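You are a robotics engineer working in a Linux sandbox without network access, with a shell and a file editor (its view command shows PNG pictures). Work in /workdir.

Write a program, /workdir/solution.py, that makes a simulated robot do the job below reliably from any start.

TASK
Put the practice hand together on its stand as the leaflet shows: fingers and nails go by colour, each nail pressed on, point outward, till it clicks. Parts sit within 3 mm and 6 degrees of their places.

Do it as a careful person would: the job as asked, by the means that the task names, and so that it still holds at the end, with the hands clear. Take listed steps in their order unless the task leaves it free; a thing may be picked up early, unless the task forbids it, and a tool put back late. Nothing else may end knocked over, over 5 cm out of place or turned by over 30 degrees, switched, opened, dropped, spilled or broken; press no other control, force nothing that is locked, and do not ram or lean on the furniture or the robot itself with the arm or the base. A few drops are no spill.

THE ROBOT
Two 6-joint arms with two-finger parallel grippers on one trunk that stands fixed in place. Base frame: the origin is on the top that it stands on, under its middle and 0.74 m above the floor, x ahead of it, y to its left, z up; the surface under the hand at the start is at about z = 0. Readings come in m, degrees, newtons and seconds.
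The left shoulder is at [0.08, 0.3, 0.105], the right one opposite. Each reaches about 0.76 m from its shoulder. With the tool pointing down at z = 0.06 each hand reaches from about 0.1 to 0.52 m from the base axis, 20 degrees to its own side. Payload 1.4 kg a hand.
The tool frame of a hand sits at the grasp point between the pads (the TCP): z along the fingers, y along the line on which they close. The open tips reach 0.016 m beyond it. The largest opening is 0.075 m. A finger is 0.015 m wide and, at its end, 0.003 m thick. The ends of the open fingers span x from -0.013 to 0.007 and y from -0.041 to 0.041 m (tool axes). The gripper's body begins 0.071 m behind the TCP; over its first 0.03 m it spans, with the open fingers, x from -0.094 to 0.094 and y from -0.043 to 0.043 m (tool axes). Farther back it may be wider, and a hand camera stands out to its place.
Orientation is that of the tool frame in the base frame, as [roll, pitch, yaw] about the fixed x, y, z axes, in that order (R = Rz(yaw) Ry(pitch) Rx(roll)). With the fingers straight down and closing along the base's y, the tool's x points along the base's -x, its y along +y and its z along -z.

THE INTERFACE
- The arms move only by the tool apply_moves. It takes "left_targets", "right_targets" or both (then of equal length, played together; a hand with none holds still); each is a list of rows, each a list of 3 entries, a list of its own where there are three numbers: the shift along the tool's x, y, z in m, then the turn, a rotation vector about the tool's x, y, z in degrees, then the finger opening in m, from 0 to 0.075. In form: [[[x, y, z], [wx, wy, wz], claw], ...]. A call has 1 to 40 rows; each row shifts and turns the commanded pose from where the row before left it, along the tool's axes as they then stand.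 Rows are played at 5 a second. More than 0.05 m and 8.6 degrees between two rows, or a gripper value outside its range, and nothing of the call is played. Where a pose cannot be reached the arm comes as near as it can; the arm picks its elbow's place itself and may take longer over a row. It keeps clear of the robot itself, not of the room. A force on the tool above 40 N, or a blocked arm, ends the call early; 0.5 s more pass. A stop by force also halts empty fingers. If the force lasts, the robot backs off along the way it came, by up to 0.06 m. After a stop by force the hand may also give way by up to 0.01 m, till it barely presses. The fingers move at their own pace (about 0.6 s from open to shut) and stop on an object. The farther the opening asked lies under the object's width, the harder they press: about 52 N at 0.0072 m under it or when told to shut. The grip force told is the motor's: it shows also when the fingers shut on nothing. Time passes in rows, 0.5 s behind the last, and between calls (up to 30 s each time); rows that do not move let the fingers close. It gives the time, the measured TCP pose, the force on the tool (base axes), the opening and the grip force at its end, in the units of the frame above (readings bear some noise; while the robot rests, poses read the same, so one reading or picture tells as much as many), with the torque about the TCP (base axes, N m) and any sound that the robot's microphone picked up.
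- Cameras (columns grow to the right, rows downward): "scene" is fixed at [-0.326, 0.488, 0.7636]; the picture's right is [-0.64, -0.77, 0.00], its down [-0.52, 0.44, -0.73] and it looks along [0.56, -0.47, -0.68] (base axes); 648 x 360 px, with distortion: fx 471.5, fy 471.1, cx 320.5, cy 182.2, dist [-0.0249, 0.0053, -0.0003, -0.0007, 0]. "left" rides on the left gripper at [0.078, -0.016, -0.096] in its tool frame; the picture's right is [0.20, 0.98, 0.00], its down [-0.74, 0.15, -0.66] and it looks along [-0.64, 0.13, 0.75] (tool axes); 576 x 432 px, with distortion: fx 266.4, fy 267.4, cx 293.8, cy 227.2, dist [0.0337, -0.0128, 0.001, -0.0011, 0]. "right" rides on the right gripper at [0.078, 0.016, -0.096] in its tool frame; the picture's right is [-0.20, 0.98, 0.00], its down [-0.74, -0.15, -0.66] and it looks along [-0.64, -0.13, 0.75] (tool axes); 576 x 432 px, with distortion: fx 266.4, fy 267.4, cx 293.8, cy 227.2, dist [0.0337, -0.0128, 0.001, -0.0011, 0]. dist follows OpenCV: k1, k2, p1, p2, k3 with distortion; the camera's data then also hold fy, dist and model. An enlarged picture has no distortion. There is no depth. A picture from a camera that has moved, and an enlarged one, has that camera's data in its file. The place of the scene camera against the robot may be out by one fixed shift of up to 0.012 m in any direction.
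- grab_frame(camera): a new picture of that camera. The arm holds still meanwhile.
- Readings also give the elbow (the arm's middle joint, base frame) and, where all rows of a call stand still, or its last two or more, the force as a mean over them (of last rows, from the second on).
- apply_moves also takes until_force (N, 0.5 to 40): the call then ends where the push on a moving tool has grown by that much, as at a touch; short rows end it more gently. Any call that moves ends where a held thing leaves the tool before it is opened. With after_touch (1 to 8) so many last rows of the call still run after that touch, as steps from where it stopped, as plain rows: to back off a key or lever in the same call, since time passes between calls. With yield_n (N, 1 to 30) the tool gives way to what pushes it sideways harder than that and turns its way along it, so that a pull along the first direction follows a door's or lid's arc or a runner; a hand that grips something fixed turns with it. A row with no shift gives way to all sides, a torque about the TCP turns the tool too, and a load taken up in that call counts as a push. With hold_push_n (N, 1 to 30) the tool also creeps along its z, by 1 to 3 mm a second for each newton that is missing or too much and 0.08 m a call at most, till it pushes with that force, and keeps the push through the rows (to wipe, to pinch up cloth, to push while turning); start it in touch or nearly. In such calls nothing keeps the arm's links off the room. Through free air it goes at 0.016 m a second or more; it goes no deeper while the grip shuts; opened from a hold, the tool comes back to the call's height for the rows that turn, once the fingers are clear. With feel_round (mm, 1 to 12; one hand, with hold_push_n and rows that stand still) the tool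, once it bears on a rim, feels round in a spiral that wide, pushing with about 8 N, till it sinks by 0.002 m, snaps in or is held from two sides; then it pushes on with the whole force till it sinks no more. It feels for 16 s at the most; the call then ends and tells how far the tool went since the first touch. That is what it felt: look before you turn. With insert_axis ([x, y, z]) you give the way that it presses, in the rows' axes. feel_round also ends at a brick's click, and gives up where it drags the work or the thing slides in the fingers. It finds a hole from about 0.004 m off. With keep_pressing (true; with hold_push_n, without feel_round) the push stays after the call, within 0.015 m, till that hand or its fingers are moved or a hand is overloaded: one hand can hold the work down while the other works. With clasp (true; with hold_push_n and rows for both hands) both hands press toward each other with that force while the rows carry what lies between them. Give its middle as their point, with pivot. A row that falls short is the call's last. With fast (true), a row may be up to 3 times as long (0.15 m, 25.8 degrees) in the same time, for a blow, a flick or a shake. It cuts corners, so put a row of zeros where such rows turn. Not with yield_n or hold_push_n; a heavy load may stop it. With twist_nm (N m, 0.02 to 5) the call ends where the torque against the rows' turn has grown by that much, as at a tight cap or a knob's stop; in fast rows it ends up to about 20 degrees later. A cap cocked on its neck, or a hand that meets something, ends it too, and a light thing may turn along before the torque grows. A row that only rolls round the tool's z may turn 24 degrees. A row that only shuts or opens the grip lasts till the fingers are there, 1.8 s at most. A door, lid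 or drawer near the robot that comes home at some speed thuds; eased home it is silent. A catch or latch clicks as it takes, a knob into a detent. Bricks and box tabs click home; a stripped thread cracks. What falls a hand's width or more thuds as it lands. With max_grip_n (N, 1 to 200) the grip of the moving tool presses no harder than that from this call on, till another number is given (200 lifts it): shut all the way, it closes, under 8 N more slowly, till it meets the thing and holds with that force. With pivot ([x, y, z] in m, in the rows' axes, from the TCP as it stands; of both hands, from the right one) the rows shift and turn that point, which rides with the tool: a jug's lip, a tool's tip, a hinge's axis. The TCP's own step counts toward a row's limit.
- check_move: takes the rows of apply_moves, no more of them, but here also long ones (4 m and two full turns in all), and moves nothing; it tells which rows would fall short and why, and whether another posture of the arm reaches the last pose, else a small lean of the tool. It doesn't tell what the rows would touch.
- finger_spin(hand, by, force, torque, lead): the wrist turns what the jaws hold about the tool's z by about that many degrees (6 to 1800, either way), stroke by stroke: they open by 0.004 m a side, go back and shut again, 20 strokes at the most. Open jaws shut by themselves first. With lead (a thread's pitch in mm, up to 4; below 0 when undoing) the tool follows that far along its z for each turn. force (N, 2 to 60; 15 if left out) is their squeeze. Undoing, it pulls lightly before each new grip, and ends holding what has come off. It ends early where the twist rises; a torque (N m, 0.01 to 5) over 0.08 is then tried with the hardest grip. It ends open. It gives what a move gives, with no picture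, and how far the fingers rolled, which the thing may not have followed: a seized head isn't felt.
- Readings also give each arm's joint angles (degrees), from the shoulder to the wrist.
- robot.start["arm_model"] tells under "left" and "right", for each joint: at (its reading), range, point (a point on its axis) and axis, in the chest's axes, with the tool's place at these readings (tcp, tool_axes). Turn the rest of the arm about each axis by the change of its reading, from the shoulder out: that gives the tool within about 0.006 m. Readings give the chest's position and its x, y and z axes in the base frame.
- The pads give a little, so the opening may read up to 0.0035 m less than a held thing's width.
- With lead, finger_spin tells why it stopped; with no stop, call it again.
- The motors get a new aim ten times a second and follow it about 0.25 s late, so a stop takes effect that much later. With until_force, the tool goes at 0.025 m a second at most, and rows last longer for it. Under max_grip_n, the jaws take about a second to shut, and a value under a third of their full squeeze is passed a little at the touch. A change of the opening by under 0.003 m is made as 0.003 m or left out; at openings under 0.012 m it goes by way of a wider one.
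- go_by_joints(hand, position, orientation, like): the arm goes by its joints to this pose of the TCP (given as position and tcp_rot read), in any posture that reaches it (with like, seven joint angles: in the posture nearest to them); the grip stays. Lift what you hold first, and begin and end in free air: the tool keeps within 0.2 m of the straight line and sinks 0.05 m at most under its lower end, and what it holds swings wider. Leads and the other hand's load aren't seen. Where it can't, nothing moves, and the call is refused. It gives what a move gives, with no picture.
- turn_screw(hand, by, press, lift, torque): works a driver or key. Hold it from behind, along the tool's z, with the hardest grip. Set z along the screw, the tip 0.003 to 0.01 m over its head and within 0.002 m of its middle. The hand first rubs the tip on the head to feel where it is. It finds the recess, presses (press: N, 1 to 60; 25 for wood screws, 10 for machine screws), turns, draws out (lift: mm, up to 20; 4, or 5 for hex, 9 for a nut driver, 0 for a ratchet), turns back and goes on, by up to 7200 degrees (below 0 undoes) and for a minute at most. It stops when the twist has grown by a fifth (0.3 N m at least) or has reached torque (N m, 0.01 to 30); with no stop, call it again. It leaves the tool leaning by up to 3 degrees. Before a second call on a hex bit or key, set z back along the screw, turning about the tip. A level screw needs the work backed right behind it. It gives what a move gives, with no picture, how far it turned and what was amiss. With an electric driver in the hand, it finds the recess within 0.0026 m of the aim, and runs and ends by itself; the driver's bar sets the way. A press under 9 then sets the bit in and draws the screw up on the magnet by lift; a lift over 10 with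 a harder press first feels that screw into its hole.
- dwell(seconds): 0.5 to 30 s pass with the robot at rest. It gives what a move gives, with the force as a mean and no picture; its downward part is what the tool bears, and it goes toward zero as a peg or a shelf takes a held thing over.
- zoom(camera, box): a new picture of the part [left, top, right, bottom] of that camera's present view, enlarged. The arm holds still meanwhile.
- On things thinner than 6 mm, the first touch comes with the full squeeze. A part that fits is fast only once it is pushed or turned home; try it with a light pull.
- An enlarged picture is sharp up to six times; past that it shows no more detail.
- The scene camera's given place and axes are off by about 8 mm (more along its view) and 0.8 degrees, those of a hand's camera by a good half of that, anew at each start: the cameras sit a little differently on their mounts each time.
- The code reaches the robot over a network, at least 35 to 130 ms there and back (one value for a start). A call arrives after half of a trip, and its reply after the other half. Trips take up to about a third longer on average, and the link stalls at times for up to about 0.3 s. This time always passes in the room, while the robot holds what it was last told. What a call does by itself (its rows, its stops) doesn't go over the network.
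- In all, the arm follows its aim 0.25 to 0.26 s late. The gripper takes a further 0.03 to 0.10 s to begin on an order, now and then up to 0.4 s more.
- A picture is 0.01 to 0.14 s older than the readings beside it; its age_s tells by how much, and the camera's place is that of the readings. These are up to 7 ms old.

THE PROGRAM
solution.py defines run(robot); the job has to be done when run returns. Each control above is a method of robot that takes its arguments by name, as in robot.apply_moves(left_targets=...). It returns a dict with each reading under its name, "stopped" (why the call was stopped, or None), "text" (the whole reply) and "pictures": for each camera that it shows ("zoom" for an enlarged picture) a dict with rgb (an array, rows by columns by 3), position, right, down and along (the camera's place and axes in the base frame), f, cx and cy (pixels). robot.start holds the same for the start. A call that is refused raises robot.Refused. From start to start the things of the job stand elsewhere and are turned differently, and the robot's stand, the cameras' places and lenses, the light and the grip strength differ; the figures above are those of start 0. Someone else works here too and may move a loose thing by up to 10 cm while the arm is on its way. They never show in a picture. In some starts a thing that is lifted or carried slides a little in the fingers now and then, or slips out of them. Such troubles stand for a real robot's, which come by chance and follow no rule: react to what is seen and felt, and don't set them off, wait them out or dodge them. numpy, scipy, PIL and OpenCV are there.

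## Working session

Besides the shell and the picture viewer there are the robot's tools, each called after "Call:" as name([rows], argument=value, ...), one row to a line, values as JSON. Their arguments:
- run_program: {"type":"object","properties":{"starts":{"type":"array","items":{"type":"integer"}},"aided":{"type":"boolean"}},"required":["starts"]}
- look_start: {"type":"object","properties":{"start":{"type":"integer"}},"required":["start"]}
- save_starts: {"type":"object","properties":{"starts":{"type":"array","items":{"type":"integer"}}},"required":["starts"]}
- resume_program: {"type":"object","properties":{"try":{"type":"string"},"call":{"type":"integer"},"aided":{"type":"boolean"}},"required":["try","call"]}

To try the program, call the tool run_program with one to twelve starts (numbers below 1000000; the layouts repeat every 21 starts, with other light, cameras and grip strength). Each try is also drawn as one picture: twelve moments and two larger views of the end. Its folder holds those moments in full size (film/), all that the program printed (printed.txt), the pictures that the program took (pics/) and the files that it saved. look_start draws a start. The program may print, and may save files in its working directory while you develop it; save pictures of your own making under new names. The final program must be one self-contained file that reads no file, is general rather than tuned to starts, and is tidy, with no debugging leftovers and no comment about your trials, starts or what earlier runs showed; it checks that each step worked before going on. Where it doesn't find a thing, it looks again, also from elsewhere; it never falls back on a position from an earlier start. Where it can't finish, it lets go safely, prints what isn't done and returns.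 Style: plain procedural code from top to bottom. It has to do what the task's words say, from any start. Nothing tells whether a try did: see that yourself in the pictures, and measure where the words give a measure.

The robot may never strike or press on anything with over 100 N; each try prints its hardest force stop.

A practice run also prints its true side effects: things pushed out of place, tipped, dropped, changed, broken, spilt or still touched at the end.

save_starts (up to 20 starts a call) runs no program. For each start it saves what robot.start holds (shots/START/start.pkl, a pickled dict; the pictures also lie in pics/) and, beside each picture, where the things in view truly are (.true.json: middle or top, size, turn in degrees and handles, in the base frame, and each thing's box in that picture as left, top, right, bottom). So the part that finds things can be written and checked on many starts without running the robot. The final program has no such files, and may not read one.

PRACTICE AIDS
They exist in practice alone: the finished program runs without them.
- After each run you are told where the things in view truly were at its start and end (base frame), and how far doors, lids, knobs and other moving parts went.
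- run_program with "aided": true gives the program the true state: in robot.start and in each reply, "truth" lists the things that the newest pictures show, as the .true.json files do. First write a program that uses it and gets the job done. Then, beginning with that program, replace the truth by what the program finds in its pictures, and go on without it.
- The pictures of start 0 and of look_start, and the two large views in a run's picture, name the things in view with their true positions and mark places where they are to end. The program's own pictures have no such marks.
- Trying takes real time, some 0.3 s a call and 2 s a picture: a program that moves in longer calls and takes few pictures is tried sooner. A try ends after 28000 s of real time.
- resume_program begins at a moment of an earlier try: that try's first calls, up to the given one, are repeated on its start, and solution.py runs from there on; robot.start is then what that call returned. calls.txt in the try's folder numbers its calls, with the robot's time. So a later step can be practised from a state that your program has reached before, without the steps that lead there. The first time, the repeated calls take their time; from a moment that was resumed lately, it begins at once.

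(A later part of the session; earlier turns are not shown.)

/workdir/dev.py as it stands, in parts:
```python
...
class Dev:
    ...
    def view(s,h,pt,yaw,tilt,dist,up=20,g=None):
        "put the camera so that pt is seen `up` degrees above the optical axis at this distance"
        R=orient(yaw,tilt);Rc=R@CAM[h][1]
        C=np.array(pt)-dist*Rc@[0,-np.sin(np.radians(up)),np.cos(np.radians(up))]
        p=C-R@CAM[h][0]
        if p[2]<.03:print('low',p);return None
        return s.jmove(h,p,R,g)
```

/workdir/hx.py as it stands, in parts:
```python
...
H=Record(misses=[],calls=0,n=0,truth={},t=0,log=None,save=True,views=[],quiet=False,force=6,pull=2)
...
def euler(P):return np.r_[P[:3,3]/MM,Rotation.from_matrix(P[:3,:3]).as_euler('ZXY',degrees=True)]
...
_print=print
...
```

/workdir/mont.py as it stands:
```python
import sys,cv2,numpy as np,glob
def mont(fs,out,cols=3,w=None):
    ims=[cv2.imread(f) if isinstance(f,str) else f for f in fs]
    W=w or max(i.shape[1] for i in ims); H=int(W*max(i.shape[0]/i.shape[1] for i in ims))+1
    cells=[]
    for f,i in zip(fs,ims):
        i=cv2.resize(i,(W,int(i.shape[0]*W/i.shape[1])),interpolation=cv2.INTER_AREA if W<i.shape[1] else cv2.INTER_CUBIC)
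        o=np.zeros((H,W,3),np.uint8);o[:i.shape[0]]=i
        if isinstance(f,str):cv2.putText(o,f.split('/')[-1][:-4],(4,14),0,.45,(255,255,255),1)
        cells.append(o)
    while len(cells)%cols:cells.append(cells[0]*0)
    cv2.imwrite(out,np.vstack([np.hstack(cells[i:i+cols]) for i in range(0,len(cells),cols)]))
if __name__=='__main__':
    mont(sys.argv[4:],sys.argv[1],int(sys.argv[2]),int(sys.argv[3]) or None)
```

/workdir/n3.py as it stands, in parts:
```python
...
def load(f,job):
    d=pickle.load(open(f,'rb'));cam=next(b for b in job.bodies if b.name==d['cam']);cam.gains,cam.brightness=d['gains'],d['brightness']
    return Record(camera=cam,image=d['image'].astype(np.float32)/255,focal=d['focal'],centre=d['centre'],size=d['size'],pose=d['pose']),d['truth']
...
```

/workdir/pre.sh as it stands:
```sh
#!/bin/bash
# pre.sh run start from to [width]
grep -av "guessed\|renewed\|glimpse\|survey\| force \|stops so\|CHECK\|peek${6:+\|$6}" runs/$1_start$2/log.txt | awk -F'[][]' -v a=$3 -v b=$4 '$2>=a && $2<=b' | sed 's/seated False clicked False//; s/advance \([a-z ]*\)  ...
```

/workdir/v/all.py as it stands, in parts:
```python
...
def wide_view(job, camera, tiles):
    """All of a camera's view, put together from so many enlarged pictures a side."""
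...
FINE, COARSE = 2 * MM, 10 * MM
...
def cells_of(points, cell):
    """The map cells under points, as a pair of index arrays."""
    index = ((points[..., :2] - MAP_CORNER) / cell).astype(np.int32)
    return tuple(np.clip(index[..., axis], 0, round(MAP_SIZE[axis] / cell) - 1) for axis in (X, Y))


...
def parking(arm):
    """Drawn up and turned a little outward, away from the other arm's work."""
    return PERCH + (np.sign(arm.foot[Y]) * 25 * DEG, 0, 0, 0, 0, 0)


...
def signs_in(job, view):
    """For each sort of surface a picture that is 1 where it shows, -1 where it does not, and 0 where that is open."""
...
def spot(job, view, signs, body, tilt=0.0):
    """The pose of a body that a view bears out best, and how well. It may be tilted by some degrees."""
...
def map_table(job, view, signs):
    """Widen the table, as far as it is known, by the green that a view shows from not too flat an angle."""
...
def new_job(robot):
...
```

```bash
cd /workdir; cat src/80_planning.py; sed -n 1,75p src/20_shapes.py
```

```text
# ---------------------------------------------------------------- choosing grasps
# Few grasps reach both where a part lies and its seat. Where none does, the part is put down on a
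# free spot and taken anew, by either hand. Costs count in such steps.

STANDOFF = 0.06
PAD = np.array([1.1, 0, 9.5]) * MM
# By kind: the part's width, its weight and the jaws' squeeze in N; how far it is lifted, how high it
# hovers before it is seated, how far it may then be rolled, the point of it that goes in first,
# and how closely its seat holds it.
HANDLING = {
    "palm": Record(width=0.046, weight=1.4, squeeze=30, rise=0.03, hover=0.0235, roll=6 * DEG, key=(0, 0, 0),
                   fit=certainty(0.6, 0.6, 0.15, 0.15, 0.15, 1)),
    "finger": Record(width=0.017, weight=0.1, squeeze=30, rise=0.03, hover=0.025, roll=16 * DEG, key=(0, 0, 0),
                     fit=certainty(0.7, 0.7, 0.15, 0.3, 0.5, np.inf)),
    "nail": Record(width=0.015, weight=0.0, squeeze=50, rise=0.024, hover=0.0093, roll=2.5 * DEG,
                   key=(0, TAB_MIDDLE * MM, -TAB_DEPTH * MM), fit=certainty(0.5, 0.7, 2, 3, 3, 4))}


def opening_for(width):
    return 1.28 * width + 7 * MM


def jaw_poses(turns, tilts, leans, width):
    """Tool poses round a thing of some width at the origin, with the jaws' lowest corner level with it.

    A tilt is about the closing line and lifts the camera; a lean is across it and lifts one jaw.
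    """
    depth = 6 * MM * (np.cos(tilts) + np.abs(np.sin(tilts)))
    height = np.abs(np.sin(leans)) * width / 2
    return shift(z=height) @ spin(Z, turns) @ spin(X, leans) @ shift(z=depth) @ DOWN @ spin(Y, tilts) @ shift(*-PAD)


def grasps_of(body):
    """Tool poses in a part's frame that take it across its width, and what each costs for its lean."""
    if body.kind == "palm":
        places, most_tilt, most_lean = (-45, -54, -62), 36, 0
    elif body.kind == "finger":
        places, most_tilt, most_lean = (0.55 * SLOT_PLACES[body.colour] + 3,), 36, 32
    else:
        places, most_tilt, most_lean = (-2.5,), 54, 24
    places, turns, tilts, leans = combinations(places, (-90, 90), np.arange(-most_tilt, most_tilt + 1, 9),
                                               np.arange(-most_lean, most_lean + 1, 8))
    floors = np.minimum(0.8 - 0.2 * np.abs(leans), -0.4) - np.abs(tilts) / 60 if body.kind == "nail" else 2.5
    tools = shift(0, places * MM, floors * MM) @ jaw_poses(turns * DEG, tilts * DEG, leans * DEG, HANDLING[body.kind].width)
    gripper = carry(tools, np.vstack([jaw_points(HANDLING[body.kind].width + 5 * MM), GRIPPER_POINTS]))
    fits = (gap_to_solids(body.shape.solids, gripper) > 0).all(-1) | (body.kind != "palm")
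    costs = (0.4 * np.abs(leans / 8) ** 3 if body.kind == "nail" else (leans / 20) ** 2) + np.abs(places - places[0]) / 60
    return Record(tools=tools[fits], costs=costs[fits])


def strain(room, arm, body, tools, reserve=0.0, shut=False):
    """What it costs an arm to work on a part at tool poses: endless where it is out of reach or blocked.

    It costs more near poses at which the arm has had a setback.
    """
    flat, handling = tools.reshape(-1, 4, 4), HANDLING[body.kind]
    q = readings_for(arm, np.stack([flat, raised(flat, handling.rise)]))
    spare = joint_room(q).min(0) + reserve
    gaps, opening = np.full((2, len(flat)), -1.0), arm.gape if arm.load is body else opening_for(handling.width)
    for index in np.array_split(np.flatnonzero(spare > 0), len(flat) // 4000 + 1):
        gaps[:, index] = clearance(room, arm, q[0, index], 0.0 if shut else opening) + reserve / DEG * MM
    costs = np.exp(-np.abs(spare) / (3 * DEG)) + 0.5 * np.exp(-np.abs(gaps[0]) / (1.5 * MM)) + (gaps[1] < 0)
    costs += 0.3 * ((np.arcsin(flat[:, Z, X]) - 8 * DEG) / (40 * DEG)) ** 4
    for failure in arm.failures:
        costs += np.exp(-(length(flat[:, :3, 3] - failure[:3, 3]) / 0.03) ** 2 - ((flat - failure)[:, :3, :3] ** 2).sum((1, 2)) / 0.2)
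    return np.where(gaps[0] > 0, costs, np.inf).reshape(tools.shape[:-2])


def seat_of(body):
    return place_of(body.parent) @ body.seat


def seats_for(body):
    """The seat on the parent, also rolled a little either way, and what each roll costs."""
    handling, shares = HANDLING[body.kind], np.linspace(-1, 1, 5)
    key = shift(*handling.key)
    return body.seat @ key @ spin(Y, shares * handling.roll) @ inverse(key), 1.2 * shares ** 2


def seat_costs(room, arm, body, grasps, reserve=0.0):
    """What it costs an arm to seat a part that it holds by any of some grasps (seats x grasps).

    The camera should see the palm's or the finger's seat. How a nail lies in the jaws shows only from low down,
    and best from behind it.
    """
    seats, costs = seats_for(body)
    tools = (place_of(body.parent) @ seats)[:, None] @ grasps
    tilts, leans = np.arcsin(grasps[:, Z, X]), np.arcsin(grasps[:, Z, Y])
    in_front = grasps[:, Y, X] > 0
    if body.kind == "nail":
        blind = 0.6 * (np.maximum(tilts / DEG + np.where(in_front, 9, -4), 0) / 9) ** 2
        awkward = (tilts / (32 * DEG)) ** 2 + (leans / (18 * DEG)) ** 4
    else:
        blind = 0.4 * (in_front != (body.kind == "palm"))
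        awkward = 0.3 * (((tilts - 5 * DEG) / (28 * DEG)) ** 2 + (leans / (20 * DEG)) ** 4)
    return costs[:, None] + blind + awkward + strain(room, arm, body, tools, reserve)


def family_of(job, body):
    """A body and all that sits on it."""
    return [body] + [each for part in job.things if part.parent is body and part.seated for each in family_of(job, part)]


def free_spots(job, room, body, count):
    """Poses in which a part could lie on bare table, well away from all else."""
    crowded = cv2.dilate((room.heights > 0).astype(np.uint8), disc(0.016 / FINE)[1])
    crowded |= cv2.distanceTransform(job.table.astype(np.uint8), cv2.DIST_L2, 5) * FINE < 0.05
    crowded |= cv2.distanceTransform((room.heights < 0.04).astype(np.uint8), cv2.DIST_L2, 5) * FINE < 0.07
    places = map_points(FINE)[crowded == 0]
    places = places[np.min([length(places - arm.foot) for arm in job.arms], 0) < 0.55]
    places = places[job.random.integers(len(places), size=6 * count)]
    spots = shift(*places.T) @ spin(Z, job.random.uniform(-np.pi, np.pi, len(places))) @ rests_of(body)[0]
    return spots[crowded[cells_of(carry(spots, body.shape.points), FINE)].max(-1) == 0][:count]


def plan_for(job, body):
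    """What it costs to finish a part from each grasp of each arm, and from each of some free spots."""
    grasps, family = grasps_of(body), family_of(job, body)
    room, seat_room = survey_room(job, family), survey_room(job, family + [body.parent] * (body.kind == "nail"))
    spots = free_spots(job, room, body, 60000 // len(grasps.tools))[:600]
    held = np.array([seat_costs(seat_room, arm, body, grasps.tools).min(0) for arm in job.arms])
    at_spots = np.stack([strain(room, arm, body, spots[:, None] @ grasps.tools) for arm in job.arms], 1)
    for _ in range(3):
        lying = np.sort((at_spots + grasps.costs + held).reshape(len(spots), -1), 1)[:, :2].mean(1) + 1
        held = np.minimum(held, (at_spots + lying[:, None, None]).min(0))
    return Record(room=room, seat_room=seat_room, grasps=grasps.tools, spots=spots, held=held + grasps.costs, lying=lying)


def ways_down(plan, body):
    """Poses in which a held part could be put down, as it usually lies or else rolled, and what each then costs."""
    rolls = np.arange(-165, 181, 15) if body.kind != "palm" else np.zeros(0)
    rolled = spin(Y, rolls * DEG)
    rests = np.vstack([rests_of(body)[:1], raised(rolled, -carry(rolled, body.shape.corners)[..., Z].min(-1))])
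    poses = (plan.spots @ inverse(rests[0]))[:, None] @ rests
    costs = np.minimum(plan.lying, 50 * length(plan.spots[:, :3, 3]))[:, None] + np.r_[0, 1.5 + np.abs(rolls) / 5]
    return poses.reshape(-1, 4, 4), costs.ravel()


def cheapest(job, costs, grasps):
    """The arm and the grasp with the least cost."""
    which, grasp = np.unravel_index(costs.argmin(), costs.shape)
    if not np.isfinite(costs[which, grasp]):
        raise Setback("neither arm can reach")
    return job.arms[which], grasps[grasp]

# ---------------------------------------------------------------- shapes
# Sizes in this section are in mm. A shape has solids, for sight lines and clearance; marks, which
# are convex outlines that show in a picture as a step of a known tone; and probes, which are groups
# of points at which a sort of surface has to show (1) or must not show (-1).

COLOURS = ("red", "yellow", "green", "blue", "purple")
TONES = {"red": (2, -1, -1), "yellow": (1, 1, -2), "green": (-3, 2, 1), "blue": (-1, 0, 1),
         "purple": (1, -2, 1), "skin": (3, -1, -2), "dark": (-1, -1, -1), "bright": (1, 1, 1)}

PLATE_TOP = 12
PIN_TOP = 29
HOLDER_TOP = 5
POST_TOP = 20
PIN_MIDDLE = (8.5, -40.0)
HOLES = (-19.1, 19.1)
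PALM_TOP = 21.1
WRIST_WIDTH = 47.9
DOTS = {"red": (-33.14, -1.46, 20.35), "yellow": (-26.42, 42.51, 20.1), "green": (-8.06, 47.89, 21.9),
        "blue": (10.03, 45.22, 21.9), "purple": (26.14, 35.76, 20.65)}
SOCKETS = {"red": (-45.2, 4.97, 62.2), "yellow": (-31.77, 55.55, 22.2), "green": (-9.13, 61.6, 4.5),
           "blue": (13.03, 58.64, -12.8), "purple": (33.43, 47.48, -32.0)}
PALM_PINCHES = ((0, -62, 0, 45), (-21.4, 62.5, 13, 14), (2.3, 64, -4, 14), (24.7, 56.5, -22, 14),
                (-40.5, 53, 12, 5), (40.3, 45, -18, 4), (-50, -0.5, 52, 5), (-43.5, 14.5, 62, 6))
SOCKET_RADIUS = 6.9
SOCKET_MOUTH = 9.6
SLOT_PLACES = {"red": 46.0, "yellow": 66.1, "green": 75.3, "blue": 68.25, "purple": 52.0}
FINGER_WIDTHS = {"red": 17.8, "yellow": 17.3, "green": 17.3, "blue": 17.15, "purple": 16.4}
BED_TOP = 9.15
NAIL_TOP = 6.3
TAB_MIDDLE = -3.5
TAB_DEPTH = 5.8
TAB_WIDTH = 3
# The leaflet's panels: the middle of each, and its half sides.
PANELS = np.array([[(-134.3, 191.3), (41.6, -8.4), (13.1, 38.8)], [(-0.4, 188.1), (39, -7.7), (12.4, 36.4)],
                   [(133.7, 191), (42.3, -8.3), (12.8, 39.1)], [(-134.4, 58.8), (41.9, -8.3), (12.9, 38.9)],
                   [(-0.3, 71.1), (47.8, -9.2), (15.2, 45.3)], [(134, 64.5), (44.4, 0), (0, 52.3)]])


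def mark(corners, sort, count, noise=0.1, keep=None):
    return Record(corners=np.asarray(corners, float) * MM, sort=sort, tone=unit(np.array(TONES[sort], float)),
                  count=count, noise=noise * MM, keep=keep)


def border(half_x, half_y, z, shares=(-0.85, -0.3, 0.3, 0.85)):
    """Points along the sides of a level rectangle."""
    shares = np.array(shares)
    return np.vstack([box(half_x * shares, (-half_y, half_y), (z,)), box((-half_x, half_x), half_y * shares, (z,))])


def shape(solids, marks, probes=()):
    parts = [np.asarray(part, float) * MM for part in solids]
    corners = np.vstack(parts)
    size = length(np.ptp(corners, axis=0))
    filled = np.vstack([start + share * (part - start) for part in parts for start in part[::max(len(part) // 6, 1)]
                        for share in (0.25, 0.5, 0.75, 1)])
    filled = filled[np.argsort(filled[:, Z], kind="stable")]
    spaced = np.unique(np.round(filled / (size / 9)), axis=0, return_index=True)[1]
    probes = [Record(sort=sort, sign=sign, points=np.asarray(points, float) * MM) for sort, sign, points in probes]
    return Record(solids=[solid(part) for part in solids], parts=parts, marks=marks, probes=probes,
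                  corners=corners[ConvexHull(corners).vertices], points=filled[spaced])


def middle_of(body):
    return (body.shape.corners.min(0) + body.shape.corners.max(0)) / 2


def radius_of(body):
    return length(body.shape.corners - middle_of(body)).max()


def stand_shape():
    rim = np.vstack([ring(x, y, 0, 20) for x in (-87.5, 87.5) for y in (-106.5, 106.5)])
    plate = prism(rim, 0, PLATE_TOP - 0.5)
    x, y = PIN_MIDDLE
```

```bash
cd /workdir; ./pre.sh 049 482 1010 1122 130 | head -70; grep -a "DONE purple finger" runs/049_start482/log.txt; python3 mont.py v/a.png 4 400 runs/049_start482/f2{09,10,11,12,13,14,16,17,23,24,37,43}.jpg
```

```text
[1014] fit 196 purple nail m0.94 n68 s1.7
[1016] fit 197 purple nail m0.94 n68 s0.9
[1024] shut 13.89 T [288. -245. 6.] yaw 23 tilt 24
[1026] fit 198 purple nail m0.59 n23 s0.6
[1026] deliver [0.7 -1.2 14.9 89.4 3.3 179.7] seat 0.2 rest 1.2 [267. -235. -24. 0.]
[1029] fit 199 purple finger m0.97 n73 s0.6
[1032] fit 200 purple nail m0.77 n30 s0.2
[1032] fit 201 purple finger m0.98 n58 s2.2
[1035] fit 202 purple finger m1.00 n27 s2.9
[1042] before [-0.7 -0.5 6.5 -0.4 0.9 0.3] TRUE off [0.7 -1. 6.8 -9.] tilt 1
[1050] pressed 0 0 False [-2.6 -0.3 7.2 -0.3 1.3 0.5] TRUE off [0.8 -0.1 6.9 -10.] tilt 1
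[1051] fit 203 purple nail m0.77 n30 s0.3
[1051] fit 204 purple finger m0.36 n18 s0.9
[1054] fit 205 purple finger m0.17 n5 s2.5
[1058] before [-1.9 -0.3 5. -0. 1.2 0.] TRUE off [0.4 -0.1 6.8 -10.] tilt 1
[1059] fit 206 purple nail m0.78 n31 s0.3
[1059] fit 207 purple finger m0.38 n18 s2.1
[1064] fit 208 purple finger m0.03 n1 s2.5
[1073] before [0.7 -0.4 5.5 0.6 0.8 -0.6] TRUE off [0.3 -1. 6.8 -10.] tilt 2
[1081] pressed 0.7 0 False [-0.6 -0.1 6.2 0.9 0.8 -0.6] TRUE off [0.7 -1. 6.8 -11.] tilt 2
[1082] fit 209 purple nail m0.75 n30 s0.2
[1082] fit 210 purple finger m0.42 n20 s3.0
[1089] fit 211 purple finger m0.15 n5 s2.4
[1096] before [-1. -0.5 5.2 0.6 0.7 -0.5] TRUE off [0.4 -0.1 6.8 -10.] tilt 2
[1104] pressed -0.7 0 False [-3.2 -0.2 6.3 0.5 1. -0.1] TRUE off [0.8 -0.1 6.8 -11.] tilt 1
[1105] fit 212 purple nail m0.78 n31 s0.2
[1105] fit 213 purple finger m0.36 n20 s1.2
[1112] fit 214 purple finger m0.12 n4 s2.0
[1119] before [-3.2 1.1 5.8 -0.1 1.5 0.4] TRUE off [0.5 0.8 6.8 -11.] tilt 1
[1120] fit 215 purple nail m0.75 n30 s0.2
[1120] fit 216 purple finger m0.35 n15 s1.7
[592] DONE purple finger TRUE off [-0.3 -0.5 -0.5 -0. ] tilt 0
```

View /workdir/v/a.png

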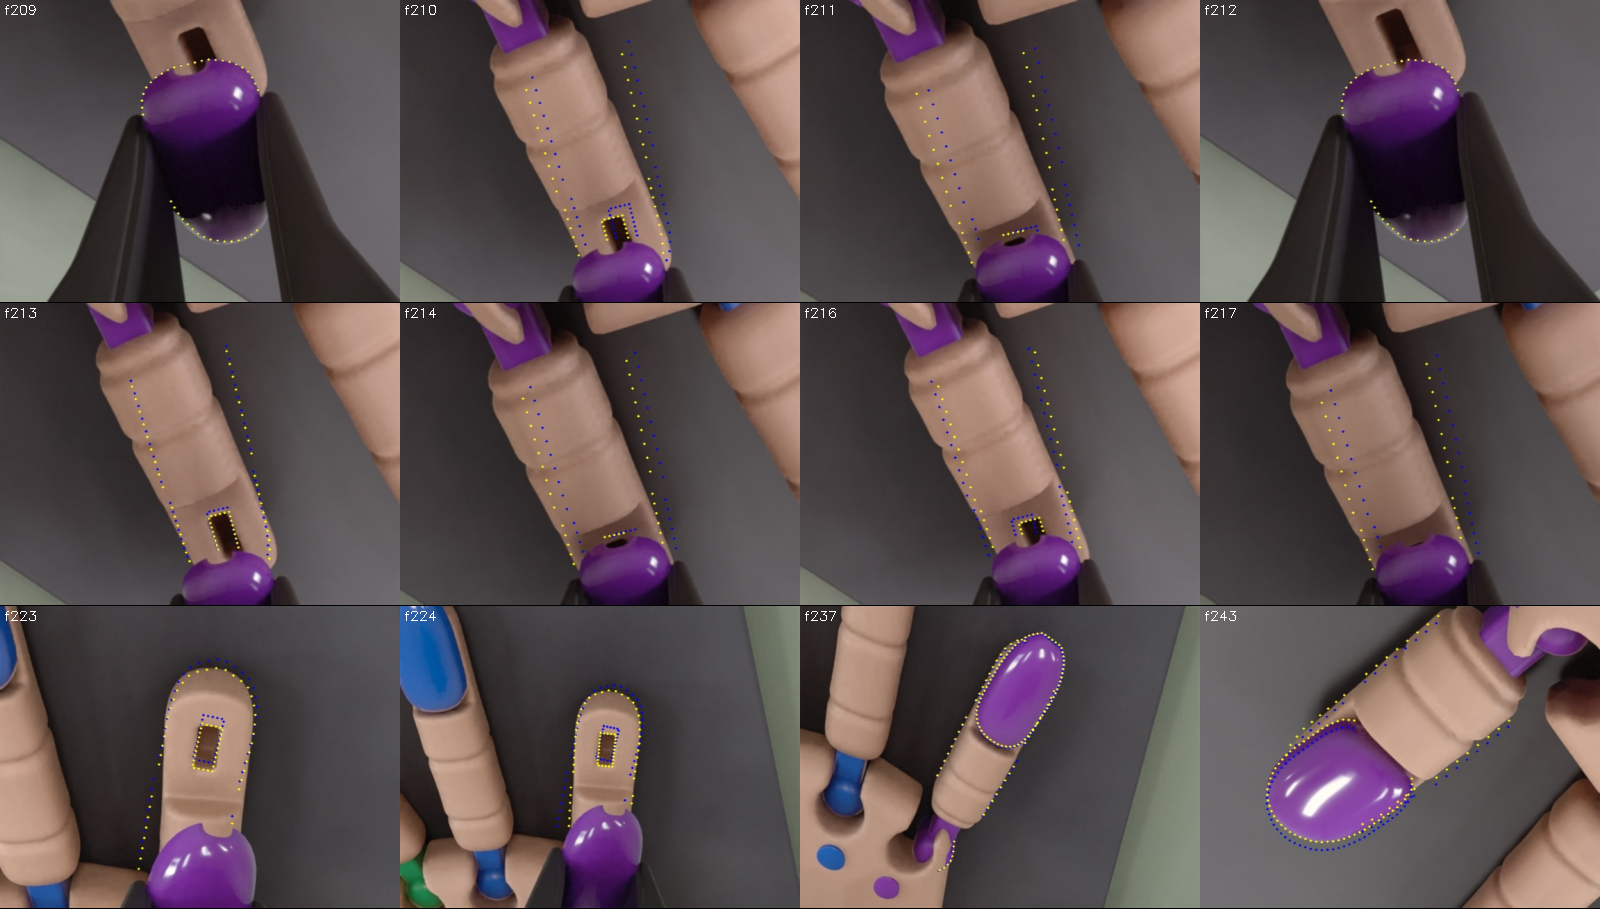

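```bash
cd /workdir; python3 mont.py v/a.png 3 520 runs/049_start482/f{199,201,202,203,204,237}.jpg; grep -a "^\[10[34][0-9]\]" runs/049_start482/log.txt | cut -c1-170; awk '$2>1031 && $2<1044' runs/049_start482/calls.txt | tr '\n' ';'
```

```text
[1032] fit 200 right purple nail m0.77 n30 s0.2 [ 0.1 -0.1  0.1  0.1 -0.3  0. ]
[1032] fit 201 right purple finger m0.98 n58 s2.2 [ 1.3 -0.1  0.  -0.  -0.1 -0.1]
[1035] fit 202 right purple finger m1.00 n27 s2.9 [-0.8 -1.6 -0.  -0.2  0.1 -0. ]
[1042] before [-0.7 -0.5  6.5 -0.4  0.9  0.3] TRUE off [ 0.7 -1.   6.8 -9. ] tilt 1
[1043]  force 3 [-0.6 -0.1 -0.1]
[1044]  force 6 [-1.1  0.1 -1.7]
[1045]  force 10 [-1.3 -0.4 -2.4]
[1046]  force 14 [-2.7 -1.3 -3. ]
[1047]  force 18 [-3. -2. -4.]
[1048]  force 22 [-3.  -2.1 -4.4]
803 1031.7 s apply_moves;804 1031.7 s zoom;805 1031.8 s zoom;806 1033.1 s apply_moves;807 1033.9 s apply_moves;808 1034.6 s apply_moves;809 1035.4 s apply_moves;810 1035.5 s zoom;811 1036.3 s apply_moves;812 1037.1 s apply_moves;813 1037.9 s apply_moves;814 1038.7 s apply_moves;815 1040.0 s apply_moves;816 1041.0 s apply_moves;817 1041.9 s apply_moves;818 1042.9 s apply_moves;819 1043.9 s apply_moves;
```

View /workdir/v/a.png

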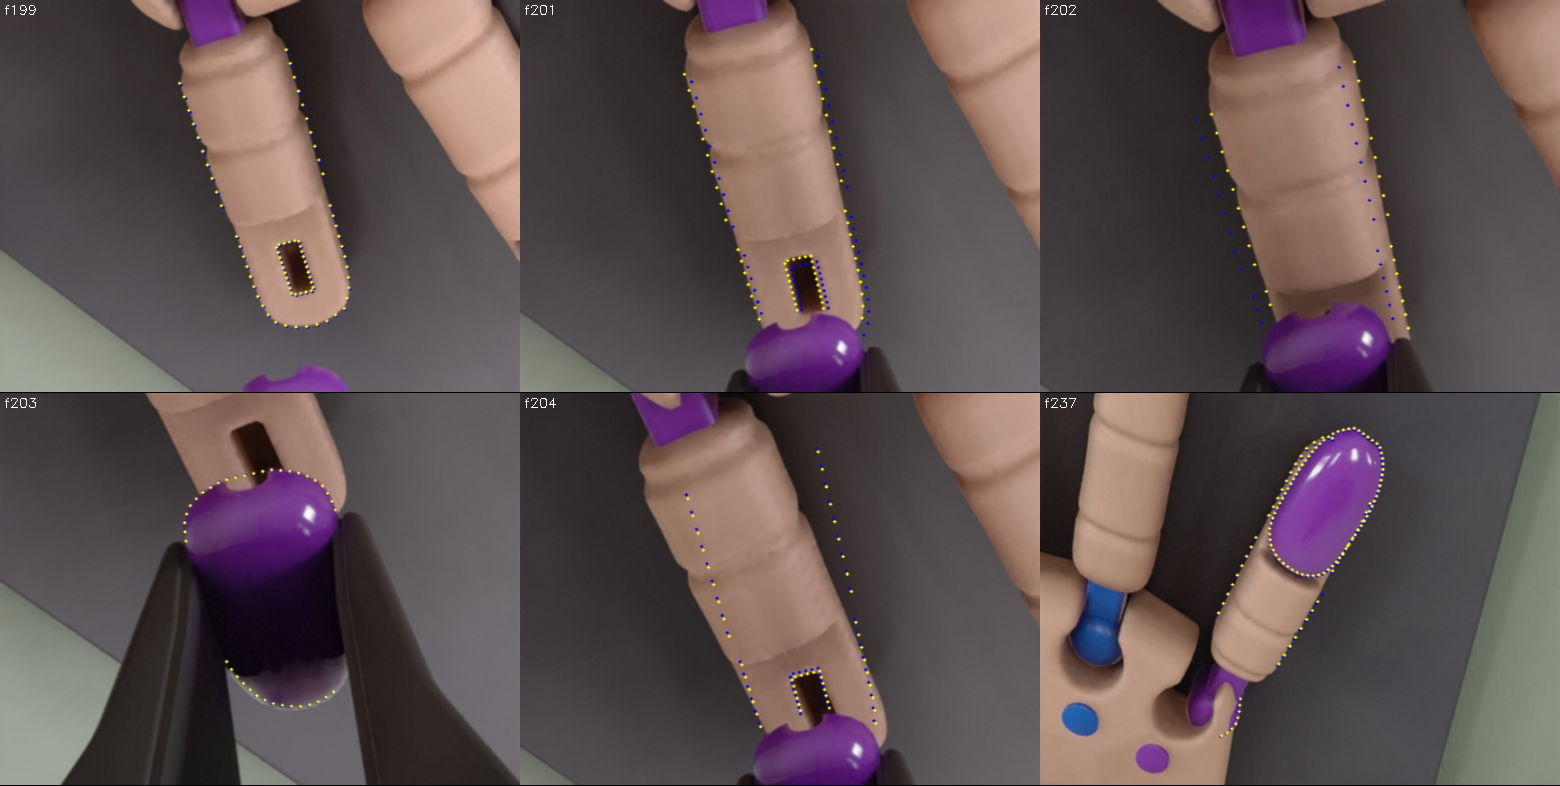

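```bash
cd /workdir; python3 mont.py v/a.png 2 800 runs/049_start478/f{007,008,010,011}.jpg; cat src/74_spotting.py; awk '/^def leaflet_shape/,/^def palm_shape/' src/20_shapes.py | head -40
```

```text
# ---------------------------------------------------------------- spotting things by their colours

# By sort of surface: its hue, how far that may be off, and its least and most saturation.
HUES = {"red": (358, 13, 0.5, 1), "yellow": (46, 11, 0.48, 1), "green": (143, 25, 0.38, 1), "blue": (219, 18, 0.45, 1),
        "purple": (277, 22, 0.35, 1), "skin": (21, 12, 0.17, 0.68), "table": (112, 50, 0.07, 0.33)}
TABLE_TINT = np.array([-0.14, 0, -0.16])


def rays_of(view, pixels):
    """The directions, in the base's axes, in which pixels look."""
    flat = (pixels - view.centre) / view.focal
    return unit(np.concatenate([flat, np.ones(flat.shape[:-1] + (1,))], -1)) @ view.pose[:3, :3].T


def on_level(eye, rays, heights):
    """Where rays from an eye come down to heights."""
    return eye + rays * ((heights - eye[Z]) / np.minimum(rays[..., Z], -0.02))[..., None]


def hidden_by_arms(job, view, step=8):
    """Which pixels of a view look at an arm or at what it holds."""
    columns, rows = (np.arange(step / 2, size, step) for size in view.size)
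    eye, rays = view.pose[:3, 3], rays_of(view, np.stack(combinations(rows, columns)[::-1], -1))
    hidden = ~in_sight(job, eye, on_level(eye, rays, 0), [body for body in job.bodies if not body.hand], 3 * MM)
    for arm in job.arms:
        balls = arm_balls(arm, arm.q)[0][:-7 if arm is view.camera.hand else None] - eye
        hidden |= (rays @ balls.T > np.sqrt(np.maximum(length(balls) ** 2 - LINK_RADIUS ** 2, 0))).any(-1)
    return cv2.resize(hidden.reshape(len(rows), -1).astype(np.uint8), view.size.tolist(), interpolation=cv2.INTER_NEAREST) > 0


def balance_camera(view, pixels):
    """Take a camera's colour cast and brightness from those of some pixels that show the green table."""
    tints = np.log((pixels + 1e-3) / (pixels[:, 1:2] + 1e-3))
    table = (tints.sum(1) < -0.17) & (tints[:, 0] < 0.03) & (tints > -0.5).all(1) & (pixels[:, 1] > 0.22) & (pixels[:, 1] < 0.93)
    if table.mean() > 0.15:
        view.camera.gains = np.exp(TABLE_TINT - np.median(tints[table], 0)).astype(np.float32)
        view.camera.brightness = np.median(pixels[table, 1])


def signs_in(job, view):
    """For each sort of surface a picture that is 1 where it shows, -1 where it does not, and 0 where that is open."""
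    shows = ~hidden_by_arms(job, view)
    balance_camera(view, view.image[::5, ::5][shows[::5, ::5]])
    hue, saturation, value = cv2.split(cv2.cvtColor(view.image * view.camera.gains, cv2.COLOR_RGB2HSV))
    value /= view.camera.brightness
    sorts = {sort: (np.abs((hue - middle + 180) % 360 - 180) < off) & (saturation > least) & (saturation <= most) & (value > 0.25)
             for sort, (middle, off, least, most) in HUES.items()}
    sorts["dark"] = (value < 0.4) | (value < 0.68) & ~sorts["table"] & (saturation < 0.35)
    sorts["bright"] = (value > 0.8) & (saturation < 0.2) & ~sorts["table"]
    signs = {sort: cv2.GaussianBlur((2 * mask.astype(np.float32) - 1) * shows, (0, 0), 1) for sort, mask in sorts.items()}
    for sign in signs.values():
        sign[[0, -1]] = sign[:, [0, -1]] = 0
    return signs


def rub_out(view, signs, body, pose):
    """Take the leaflet, or a part's coloured marks, out of the signs, so that nothing else is taken for them."""
    patches = [(part.corners, [part.sort]) for part in body.shape.marks if part.sort in COLOURS]
    for corners, sorts in [(body.shape.corners, signs)] if body.kind == "leaflet" else patches:
        seen = carry(inverse(view.pose) @ pose, corners)
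        if seen[:, Z].min() > 0.02:
            hull = cv2.convexHull(project(view, seen).astype(np.int32))
            for sort in sorts:
                cv2.fillConvexPoly(signs[sort], hull, 0)
                cv2.polylines(signs[sort], [hull], True, 0, int(6 * MM * view.focal / seen[:, Z].mean()) + 1)


def likeness(view, signs, probes, poses):
    """How well a view bears out some groups of probes at each of many poses, from -1 to 1."""
    before_camera = (inverse(view.pose) @ poses).astype(np.float32)
    groups = [group.sign * sample(signs[group.sort], project(view, carry(before_camera, group.points))) for group in probes]
    scores = [group.mean(-1) / np.maximum((group != 0).mean(-1), 0.7) for group in groups]
    return 0.7 * np.mean(scores, 0) + 0.3 * np.min(scores, 0)


def spot(job, view, signs, body, tilt=0.0):
    """The pose of a body that a view bears out best, and how well. It may be tilted by some degrees."""
    probes, size = body.shape.probes, radius_of(body)
    _, blobs, stats, _ = cv2.connectedComponentsWithStats((signs[probes[0].sort] > 0.5).astype(np.uint8))
    if not blobs.any():
        return None, 0.0
    count, chances = int(4e5 * size), np.maximum(stats[blobs[blobs > 0], cv2.CC_STAT_AREA], 100) ** -0.8
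    pixels = job.random.choice(np.argwhere(blobs)[:, ::-1], count, p=chances / chances.sum())
    poses = spin(Z, job.random.uniform(-np.pi, np.pi, count)) @ rests_of(body)[0]
    points = carry(poses, job.random.choice(probes[0].points, (count, 1)))[:, 0]
    poses[:, :3, 3] += on_level(view.pose[:3, 3], rays_of(view, pixels), points[:, Z]) - points
    poses = poses[job.table[cells_of(poses[:, :3, 3], FINE)]]
    if not len(poses):
        return None, 0.0
    for share in np.geomspace(1, 0.15, 7):
        scores = likeness(view, signs, probes[:2] if share > 0.6 else probes, poses)
        kept = poses[np.argsort(-scores)[:int(40 * share)]]
        steps = job.random.normal(0, share, (30 * len(kept), 6)) * (size / 8, size / 8, 0, tilt * DEG, tilt * DEG, 0.15)
        poses = np.vstack([kept, nudged(np.repeat(kept, 30, 0), steps)])
    scores = likeness(view, signs, probes, poses)
    return poses[scores.argmax()], scores.max()


def hull_map(points, margin):
    """Which fine cells lie within a margin of the convex hull of points."""
    inside = np.zeros(map_points(FINE).shape[:2], np.uint8)
    cv2.fillConvexPoly(inside, cv2.convexHull(np.stack(cells_of(points, FINE)[::-1], -1)), 1)
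    return cv2.distanceTransform(1 - inside, cv2.DIST_L2, 5) * FINE <= margin


def map_table(job, view, signs):
    """Widen the table, as far as it is known, by the green that a view shows from not too flat an angle."""
    points = map_points(FINE)
    green = (sample(signs["table"], pixels_of(view, points)) > 0.9) & (unit(view.pose[:3, 3] - points)[..., Z] > 0.4)
    green &= np.min([length(points - arm.foot) for arm in job.arms], 0) < 0.9
    green = cv2.morphologyEx(green.astype(np.uint8), cv2.MORPH_OPEN, disc(8)[1], borderValue=0) > 0
    job.table = hull_map(points[green | job.table], 0)
    job.table[[0, -1]] = job.table[:, [0, -1]] = False


def map_free_space(job, found=None):
    """Once the leaflet is found, nothing else that is tall is taken to stand among the parts or close round them."""
    if found is not None and found is not job.leaflet:
        job.ground.append(corners_of(found))
    feet = np.array([arm.foot for arm in job.arms])
    job.known = hull_map(feet, 0.12)
    if job.ground and job.leaflet.pose is not None:
        job.known = hull_map(np.vstack(job.ground), 0.2) | hull_map(np.vstack(job.ground + [feet]), 0.12)
def leaflet_shape():
    """A card that leans back on a foot, with its print toward -y."""
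    card = [(x, y, z) for x in (-210, 210) for y, z in ((-96.5, 0), (96.5, 0), (54.5, 261.5), (58, 265))]

    def printed(panels, points):
        flat = (np.c_[np.ones(len(points)), points[:, :2]] @ PANELS[list(panels)]).reshape(-1, 2)
        return carry(shift(0, -96.5) @ spin(X, 60 * DEG), np.pad(flat, ((0, 0), (0, 1))))

    return shape([card], [mark(printed([k], border(1, 1, 0)), "dark", 24, 1.5) for k in range(6)],
                 [("dark", 1, printed((0, 4, 5), border(0.85, 0.85, 0, (-0.9, 0.9)))),
                  ("bright", 1, printed(range(6), border(1.2, 1.15, 0, (-0.6, 0.6))))])


def trunk_shape():
    """The robot's post, and the foot and plate of each arm."""
    post = [prism(ring(0, 0, 0, 50), 0, 900)]
    feet = [prism(ring(60, y, 0, 45), 0, 110) for y in (-300, 300)]
    plates = [box((20, 100), (y - 102, y + 102), (0, 20)) for y in (-300, 300)]
    return shape(post + feet + plates, [])


def palm_shape(width=WRIST_WIDTH):
```

View /workdir/v/a.png

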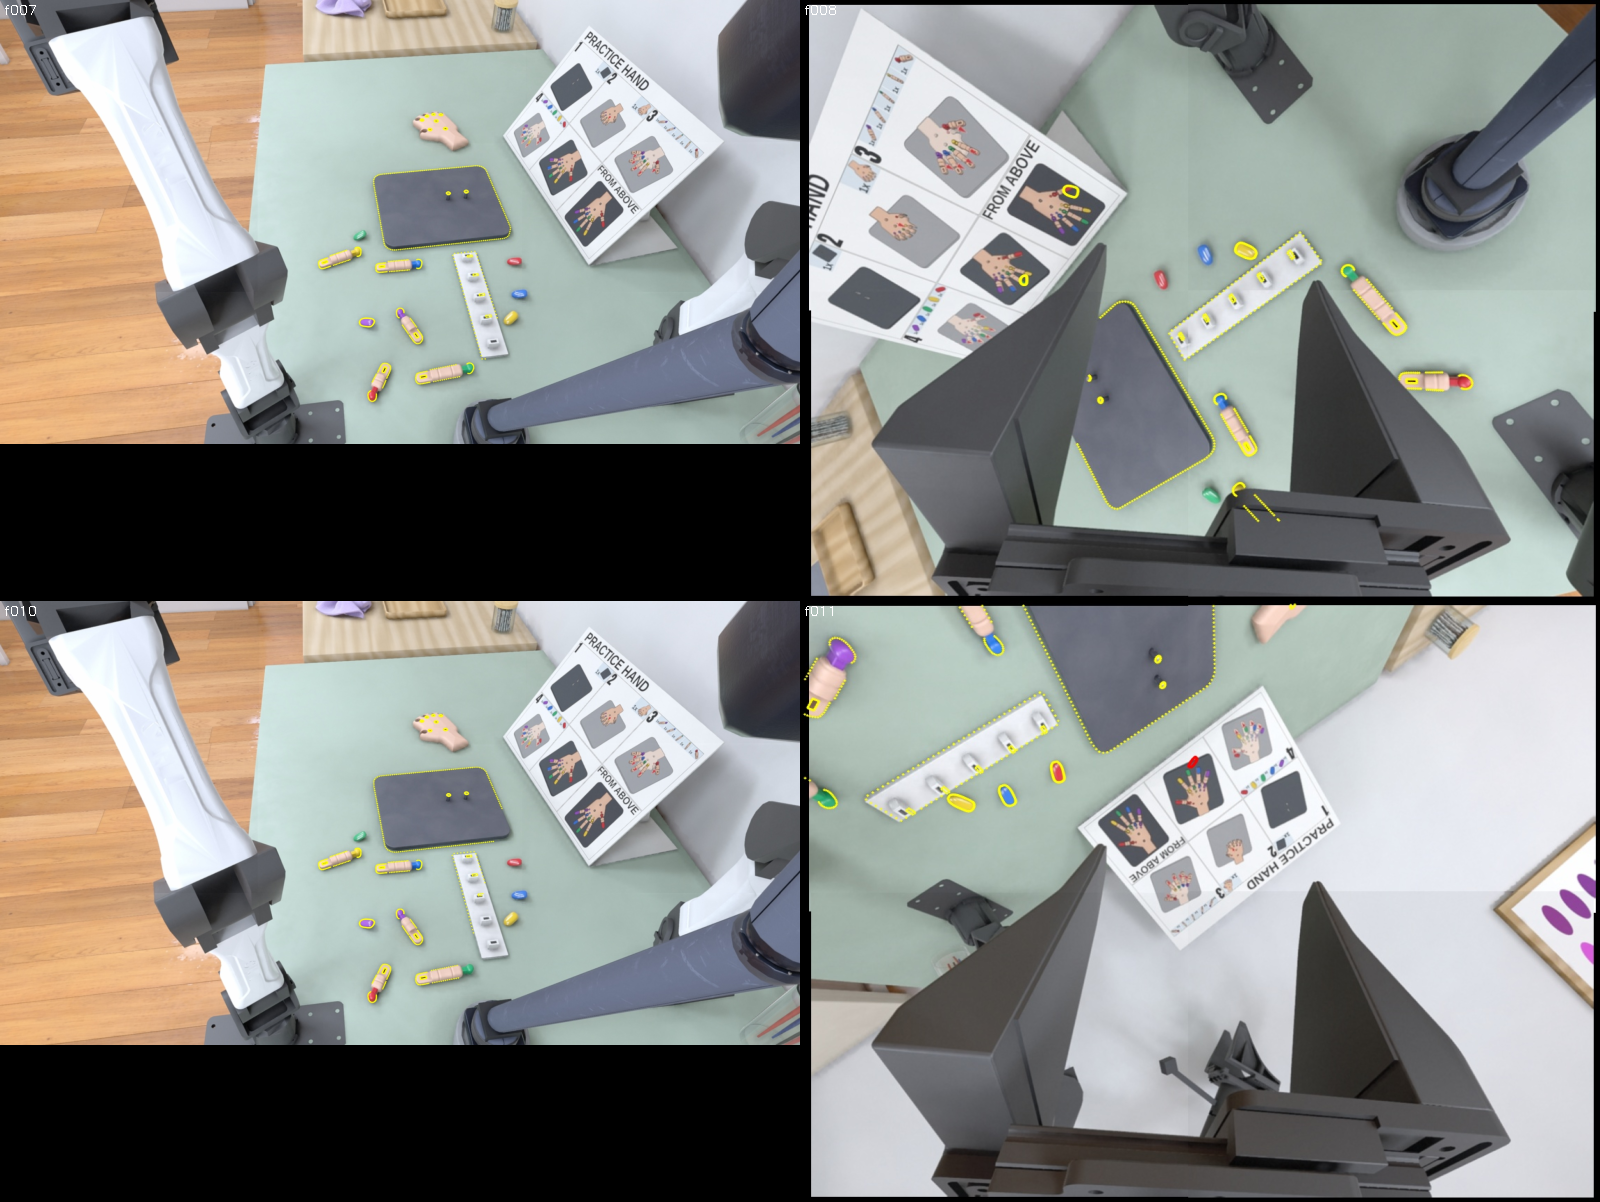

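```bash
cd /workdir; cat > lf3.py <<'EOF'
import sys,json,glob,pickle
import hx
from hx import *
def scene_view(job,run,first=0):
    fs=sorted(glob.glob('runs/%s/pics/*_zoom.json'%run),key=lambda f:int(f.split('/')[-1].split('_')[0]))
    tiles=[]
    for f in fs:
        j=json.load(open(f))
        if j['position'][2]>.6 and j['position'][0]<0:tiles.append((j,cv2.imread(f[:-4]+'png')[:,:,::-1]))
        if len(tiles)==9+first:break
    tiles=tiles[first:]
    class R:
        def zoom(s,camera,box):
            j,im=tiles.pop(0);return dict(pictures=dict(zoom=dict(j,rgb=im)))
    job.robot=R();return wide_view(job,job.scene,3)
def job_for(run):
    st=pickle.load(open('shots/0/start.pkl','rb'))
    for c in('scene','left','right'):
        j=json.load(open('runs/%s/pics/000_%s.json'%(run,c)))
        if c=='scene':st['pictures'][c].update({k:j[k] for k in j if k in st['pictures'][c]})
    job=new_job(Record(start=st))
    for a in job.arms:a.q=parking(a)
    return job
if __name__=='__main__':
  H.log=open('/dev/null','w');H.save=False
  for run in sys.argv[1:]:
    job=job_for(run);view=scene_view(job,run);signs=signs_in(job,view);map_table(job,view,signs)
    pose,score=spot(job,view,signs,job.leaflet);t=job.table.copy();job.table[:]=True
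    p2,s2=spot(job,view,signs,job.leaflet)
    c=cells_of(p2[:3,3],FINE);d=cv2.distanceTransform((~t).astype(np.uint8),cv2.DIST_L2,5)[c]*2
    hx._print(run,'%.2f'%score,euler(pose)[[0,1,3]],'free %.2f'%s2,euler(p2)[[0,1,3]],'outside %.0f'%d,'b %.2f'%view.camera.brightness)
    cv2.imwrite('v/a.png',cv2.resize(np.dstack([signs['dark'],signs['table'],signs['bright']])*127+127,None,fx=.5,fy=.5))
EOF
python3 lf3.py 049_start474 049_start475 049_start476 049_start479 049_start480 049_start481 049_start482 049_start490 049_start492 049_start494 049_start478
```

```text
049_start474 0.32 [703.1 105.1 -29.3] free 0.38 [ -337.5 -1624.4    65. ] outside 299 b 0.41[ WARN:0@1.614] global loadsave.cpp:1063 imwrite_ Unsupported depth image for selected encoder is fallbacked to CV_8U.
Traceback (most recent call last):
  File "/workdir/lf3.py", line 27, in <module>
    job=job_for(run);view=scene_view(job,run);signs=signs_in(job,view);map_table(job,view,signs)
                          ~~~~~~~~~~^^^^^^^^^
  File "/workdir/lf3.py", line 15, in scene_view
    job.robot=R();return wide_view(job,job.scene,3)
                         ~~~~~~~~~^^^^^^^^^^^^^^^^^
  File "/workdir/v/all.py", line 644, in wide_view
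    tile = take_view(job, camera, window)
  File "/workdir/v/all.py", line 596, in take_view
    reply = listen(job, job.robot.zoom(camera=camera.name, box=[int(round(edge)) for edge in window]))
                        ~~~~~~~~~~~~~~^^^^^^^^^^^^^^^^^^^^^^^^^^^^^^^^^^^^^^^^^^^^^^^^^^^^^^^^^^^^^^^
  File "/workdir/lf3.py", line 14, in zoom
    j,im=tiles.pop(0);return dict(pictures=dict(zoom=dict(j,rgb=im)))
         ~~~~~~~~~^^^
IndexError: pop from empty list
```

View /workdir/v/a.png

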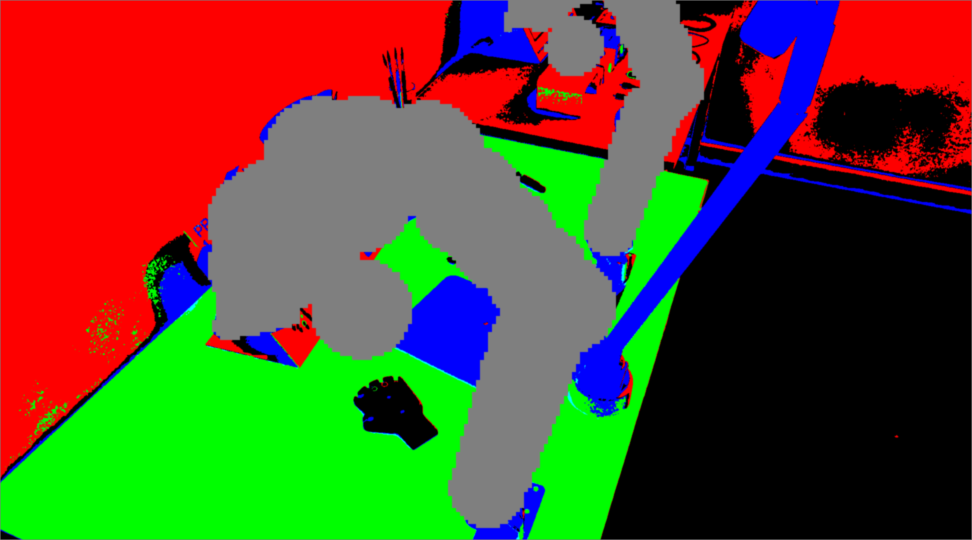

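```bash
cd /workdir; cat runs/049_start478/pics/000_scene.json | tr -d ' \n'; echo; python3 - <<'EOF'
import re
s=open('/workdir/lf3.py').read()
s=s.replace("if j['position'][2]>.6 and j['position'][0]<0:","if np.allclose(j['position'],job.scene.nominal[:3,3],atol=.002):").replace("*127+127,None,fx=.5,fy=.5))","*127+127,None,fx=.5,fy=.5).astype(np.uint8))")
open('/workdir/lf3.py','w').write(s)
EOF
python3 lf3.py 049_start475 049_start476 049_start479 049_start480 049_start481 049_start482 049_start490 049_start492 049_start494 049_start478
```

```text
{"position":[-0.2437,0.1839,0.7409],"right":[-0.1249,-0.9922,0.0],"down":[-0.7184,0.0904,-0.6897],"along":[0.6843,-0.0861,-0.7241],"f":403.0,"cx":320.5,"cy":182.2,"fy":402.6,"dist":[-0.0249,0.0053,-0.0003,-0.0007,0],"model":"radial","age_s":0.081}
049_start475 0.70 [483.3  19.1 -45.4] free 0.69 [483.9  19.  -45.3] outside 0 b 0.58
049_start476 0.99 [ 533.8 -333.5 -169.4] free 0.99 [ 527.2 -331.2 -170.1] outside 0 b 0.47
049_start479 0.82 [546.5  63.8 -41.5] free 0.83 [547.5  63.4 -41.5] outside 0 b 0.58
049_start480 0.59 [608.7 -65.1 -84.8] free 0.45 [ -127.  -1100.5    80.8] outside 310 b 0.50
049_start481 0.30 [ 176.8 -603.6  -42.9] free 0.35 [  63.  -851.8   37.1] outside 186 b 0.43
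049_start482 0.35 [572.4 -75.9 -85.6] free 0.38 [ 233.6 -895.9  100.5] outside 202 b 0.52
049_start490 0.30 [ 597.7 -460.   -78.5] free 0.30 [ 598.2 -461.4  -78.7] outside 0 b 0.50
049_start492 0.93 [ 649.9    8.6 -132.4] free 0.92 [ 648.8    8.5 -132.5] outside 0 b 0.49
049_start494 0.32 [787.5 374.3  76.9] free 0.32 [981.7 396.6  80.7] outside 220 b 0.61
049_start478 0.33 [ 248.4 -424.1  -47.4] free 0.39 [1075.1 -909.5  -51.6] outside 238 b 0.69
```

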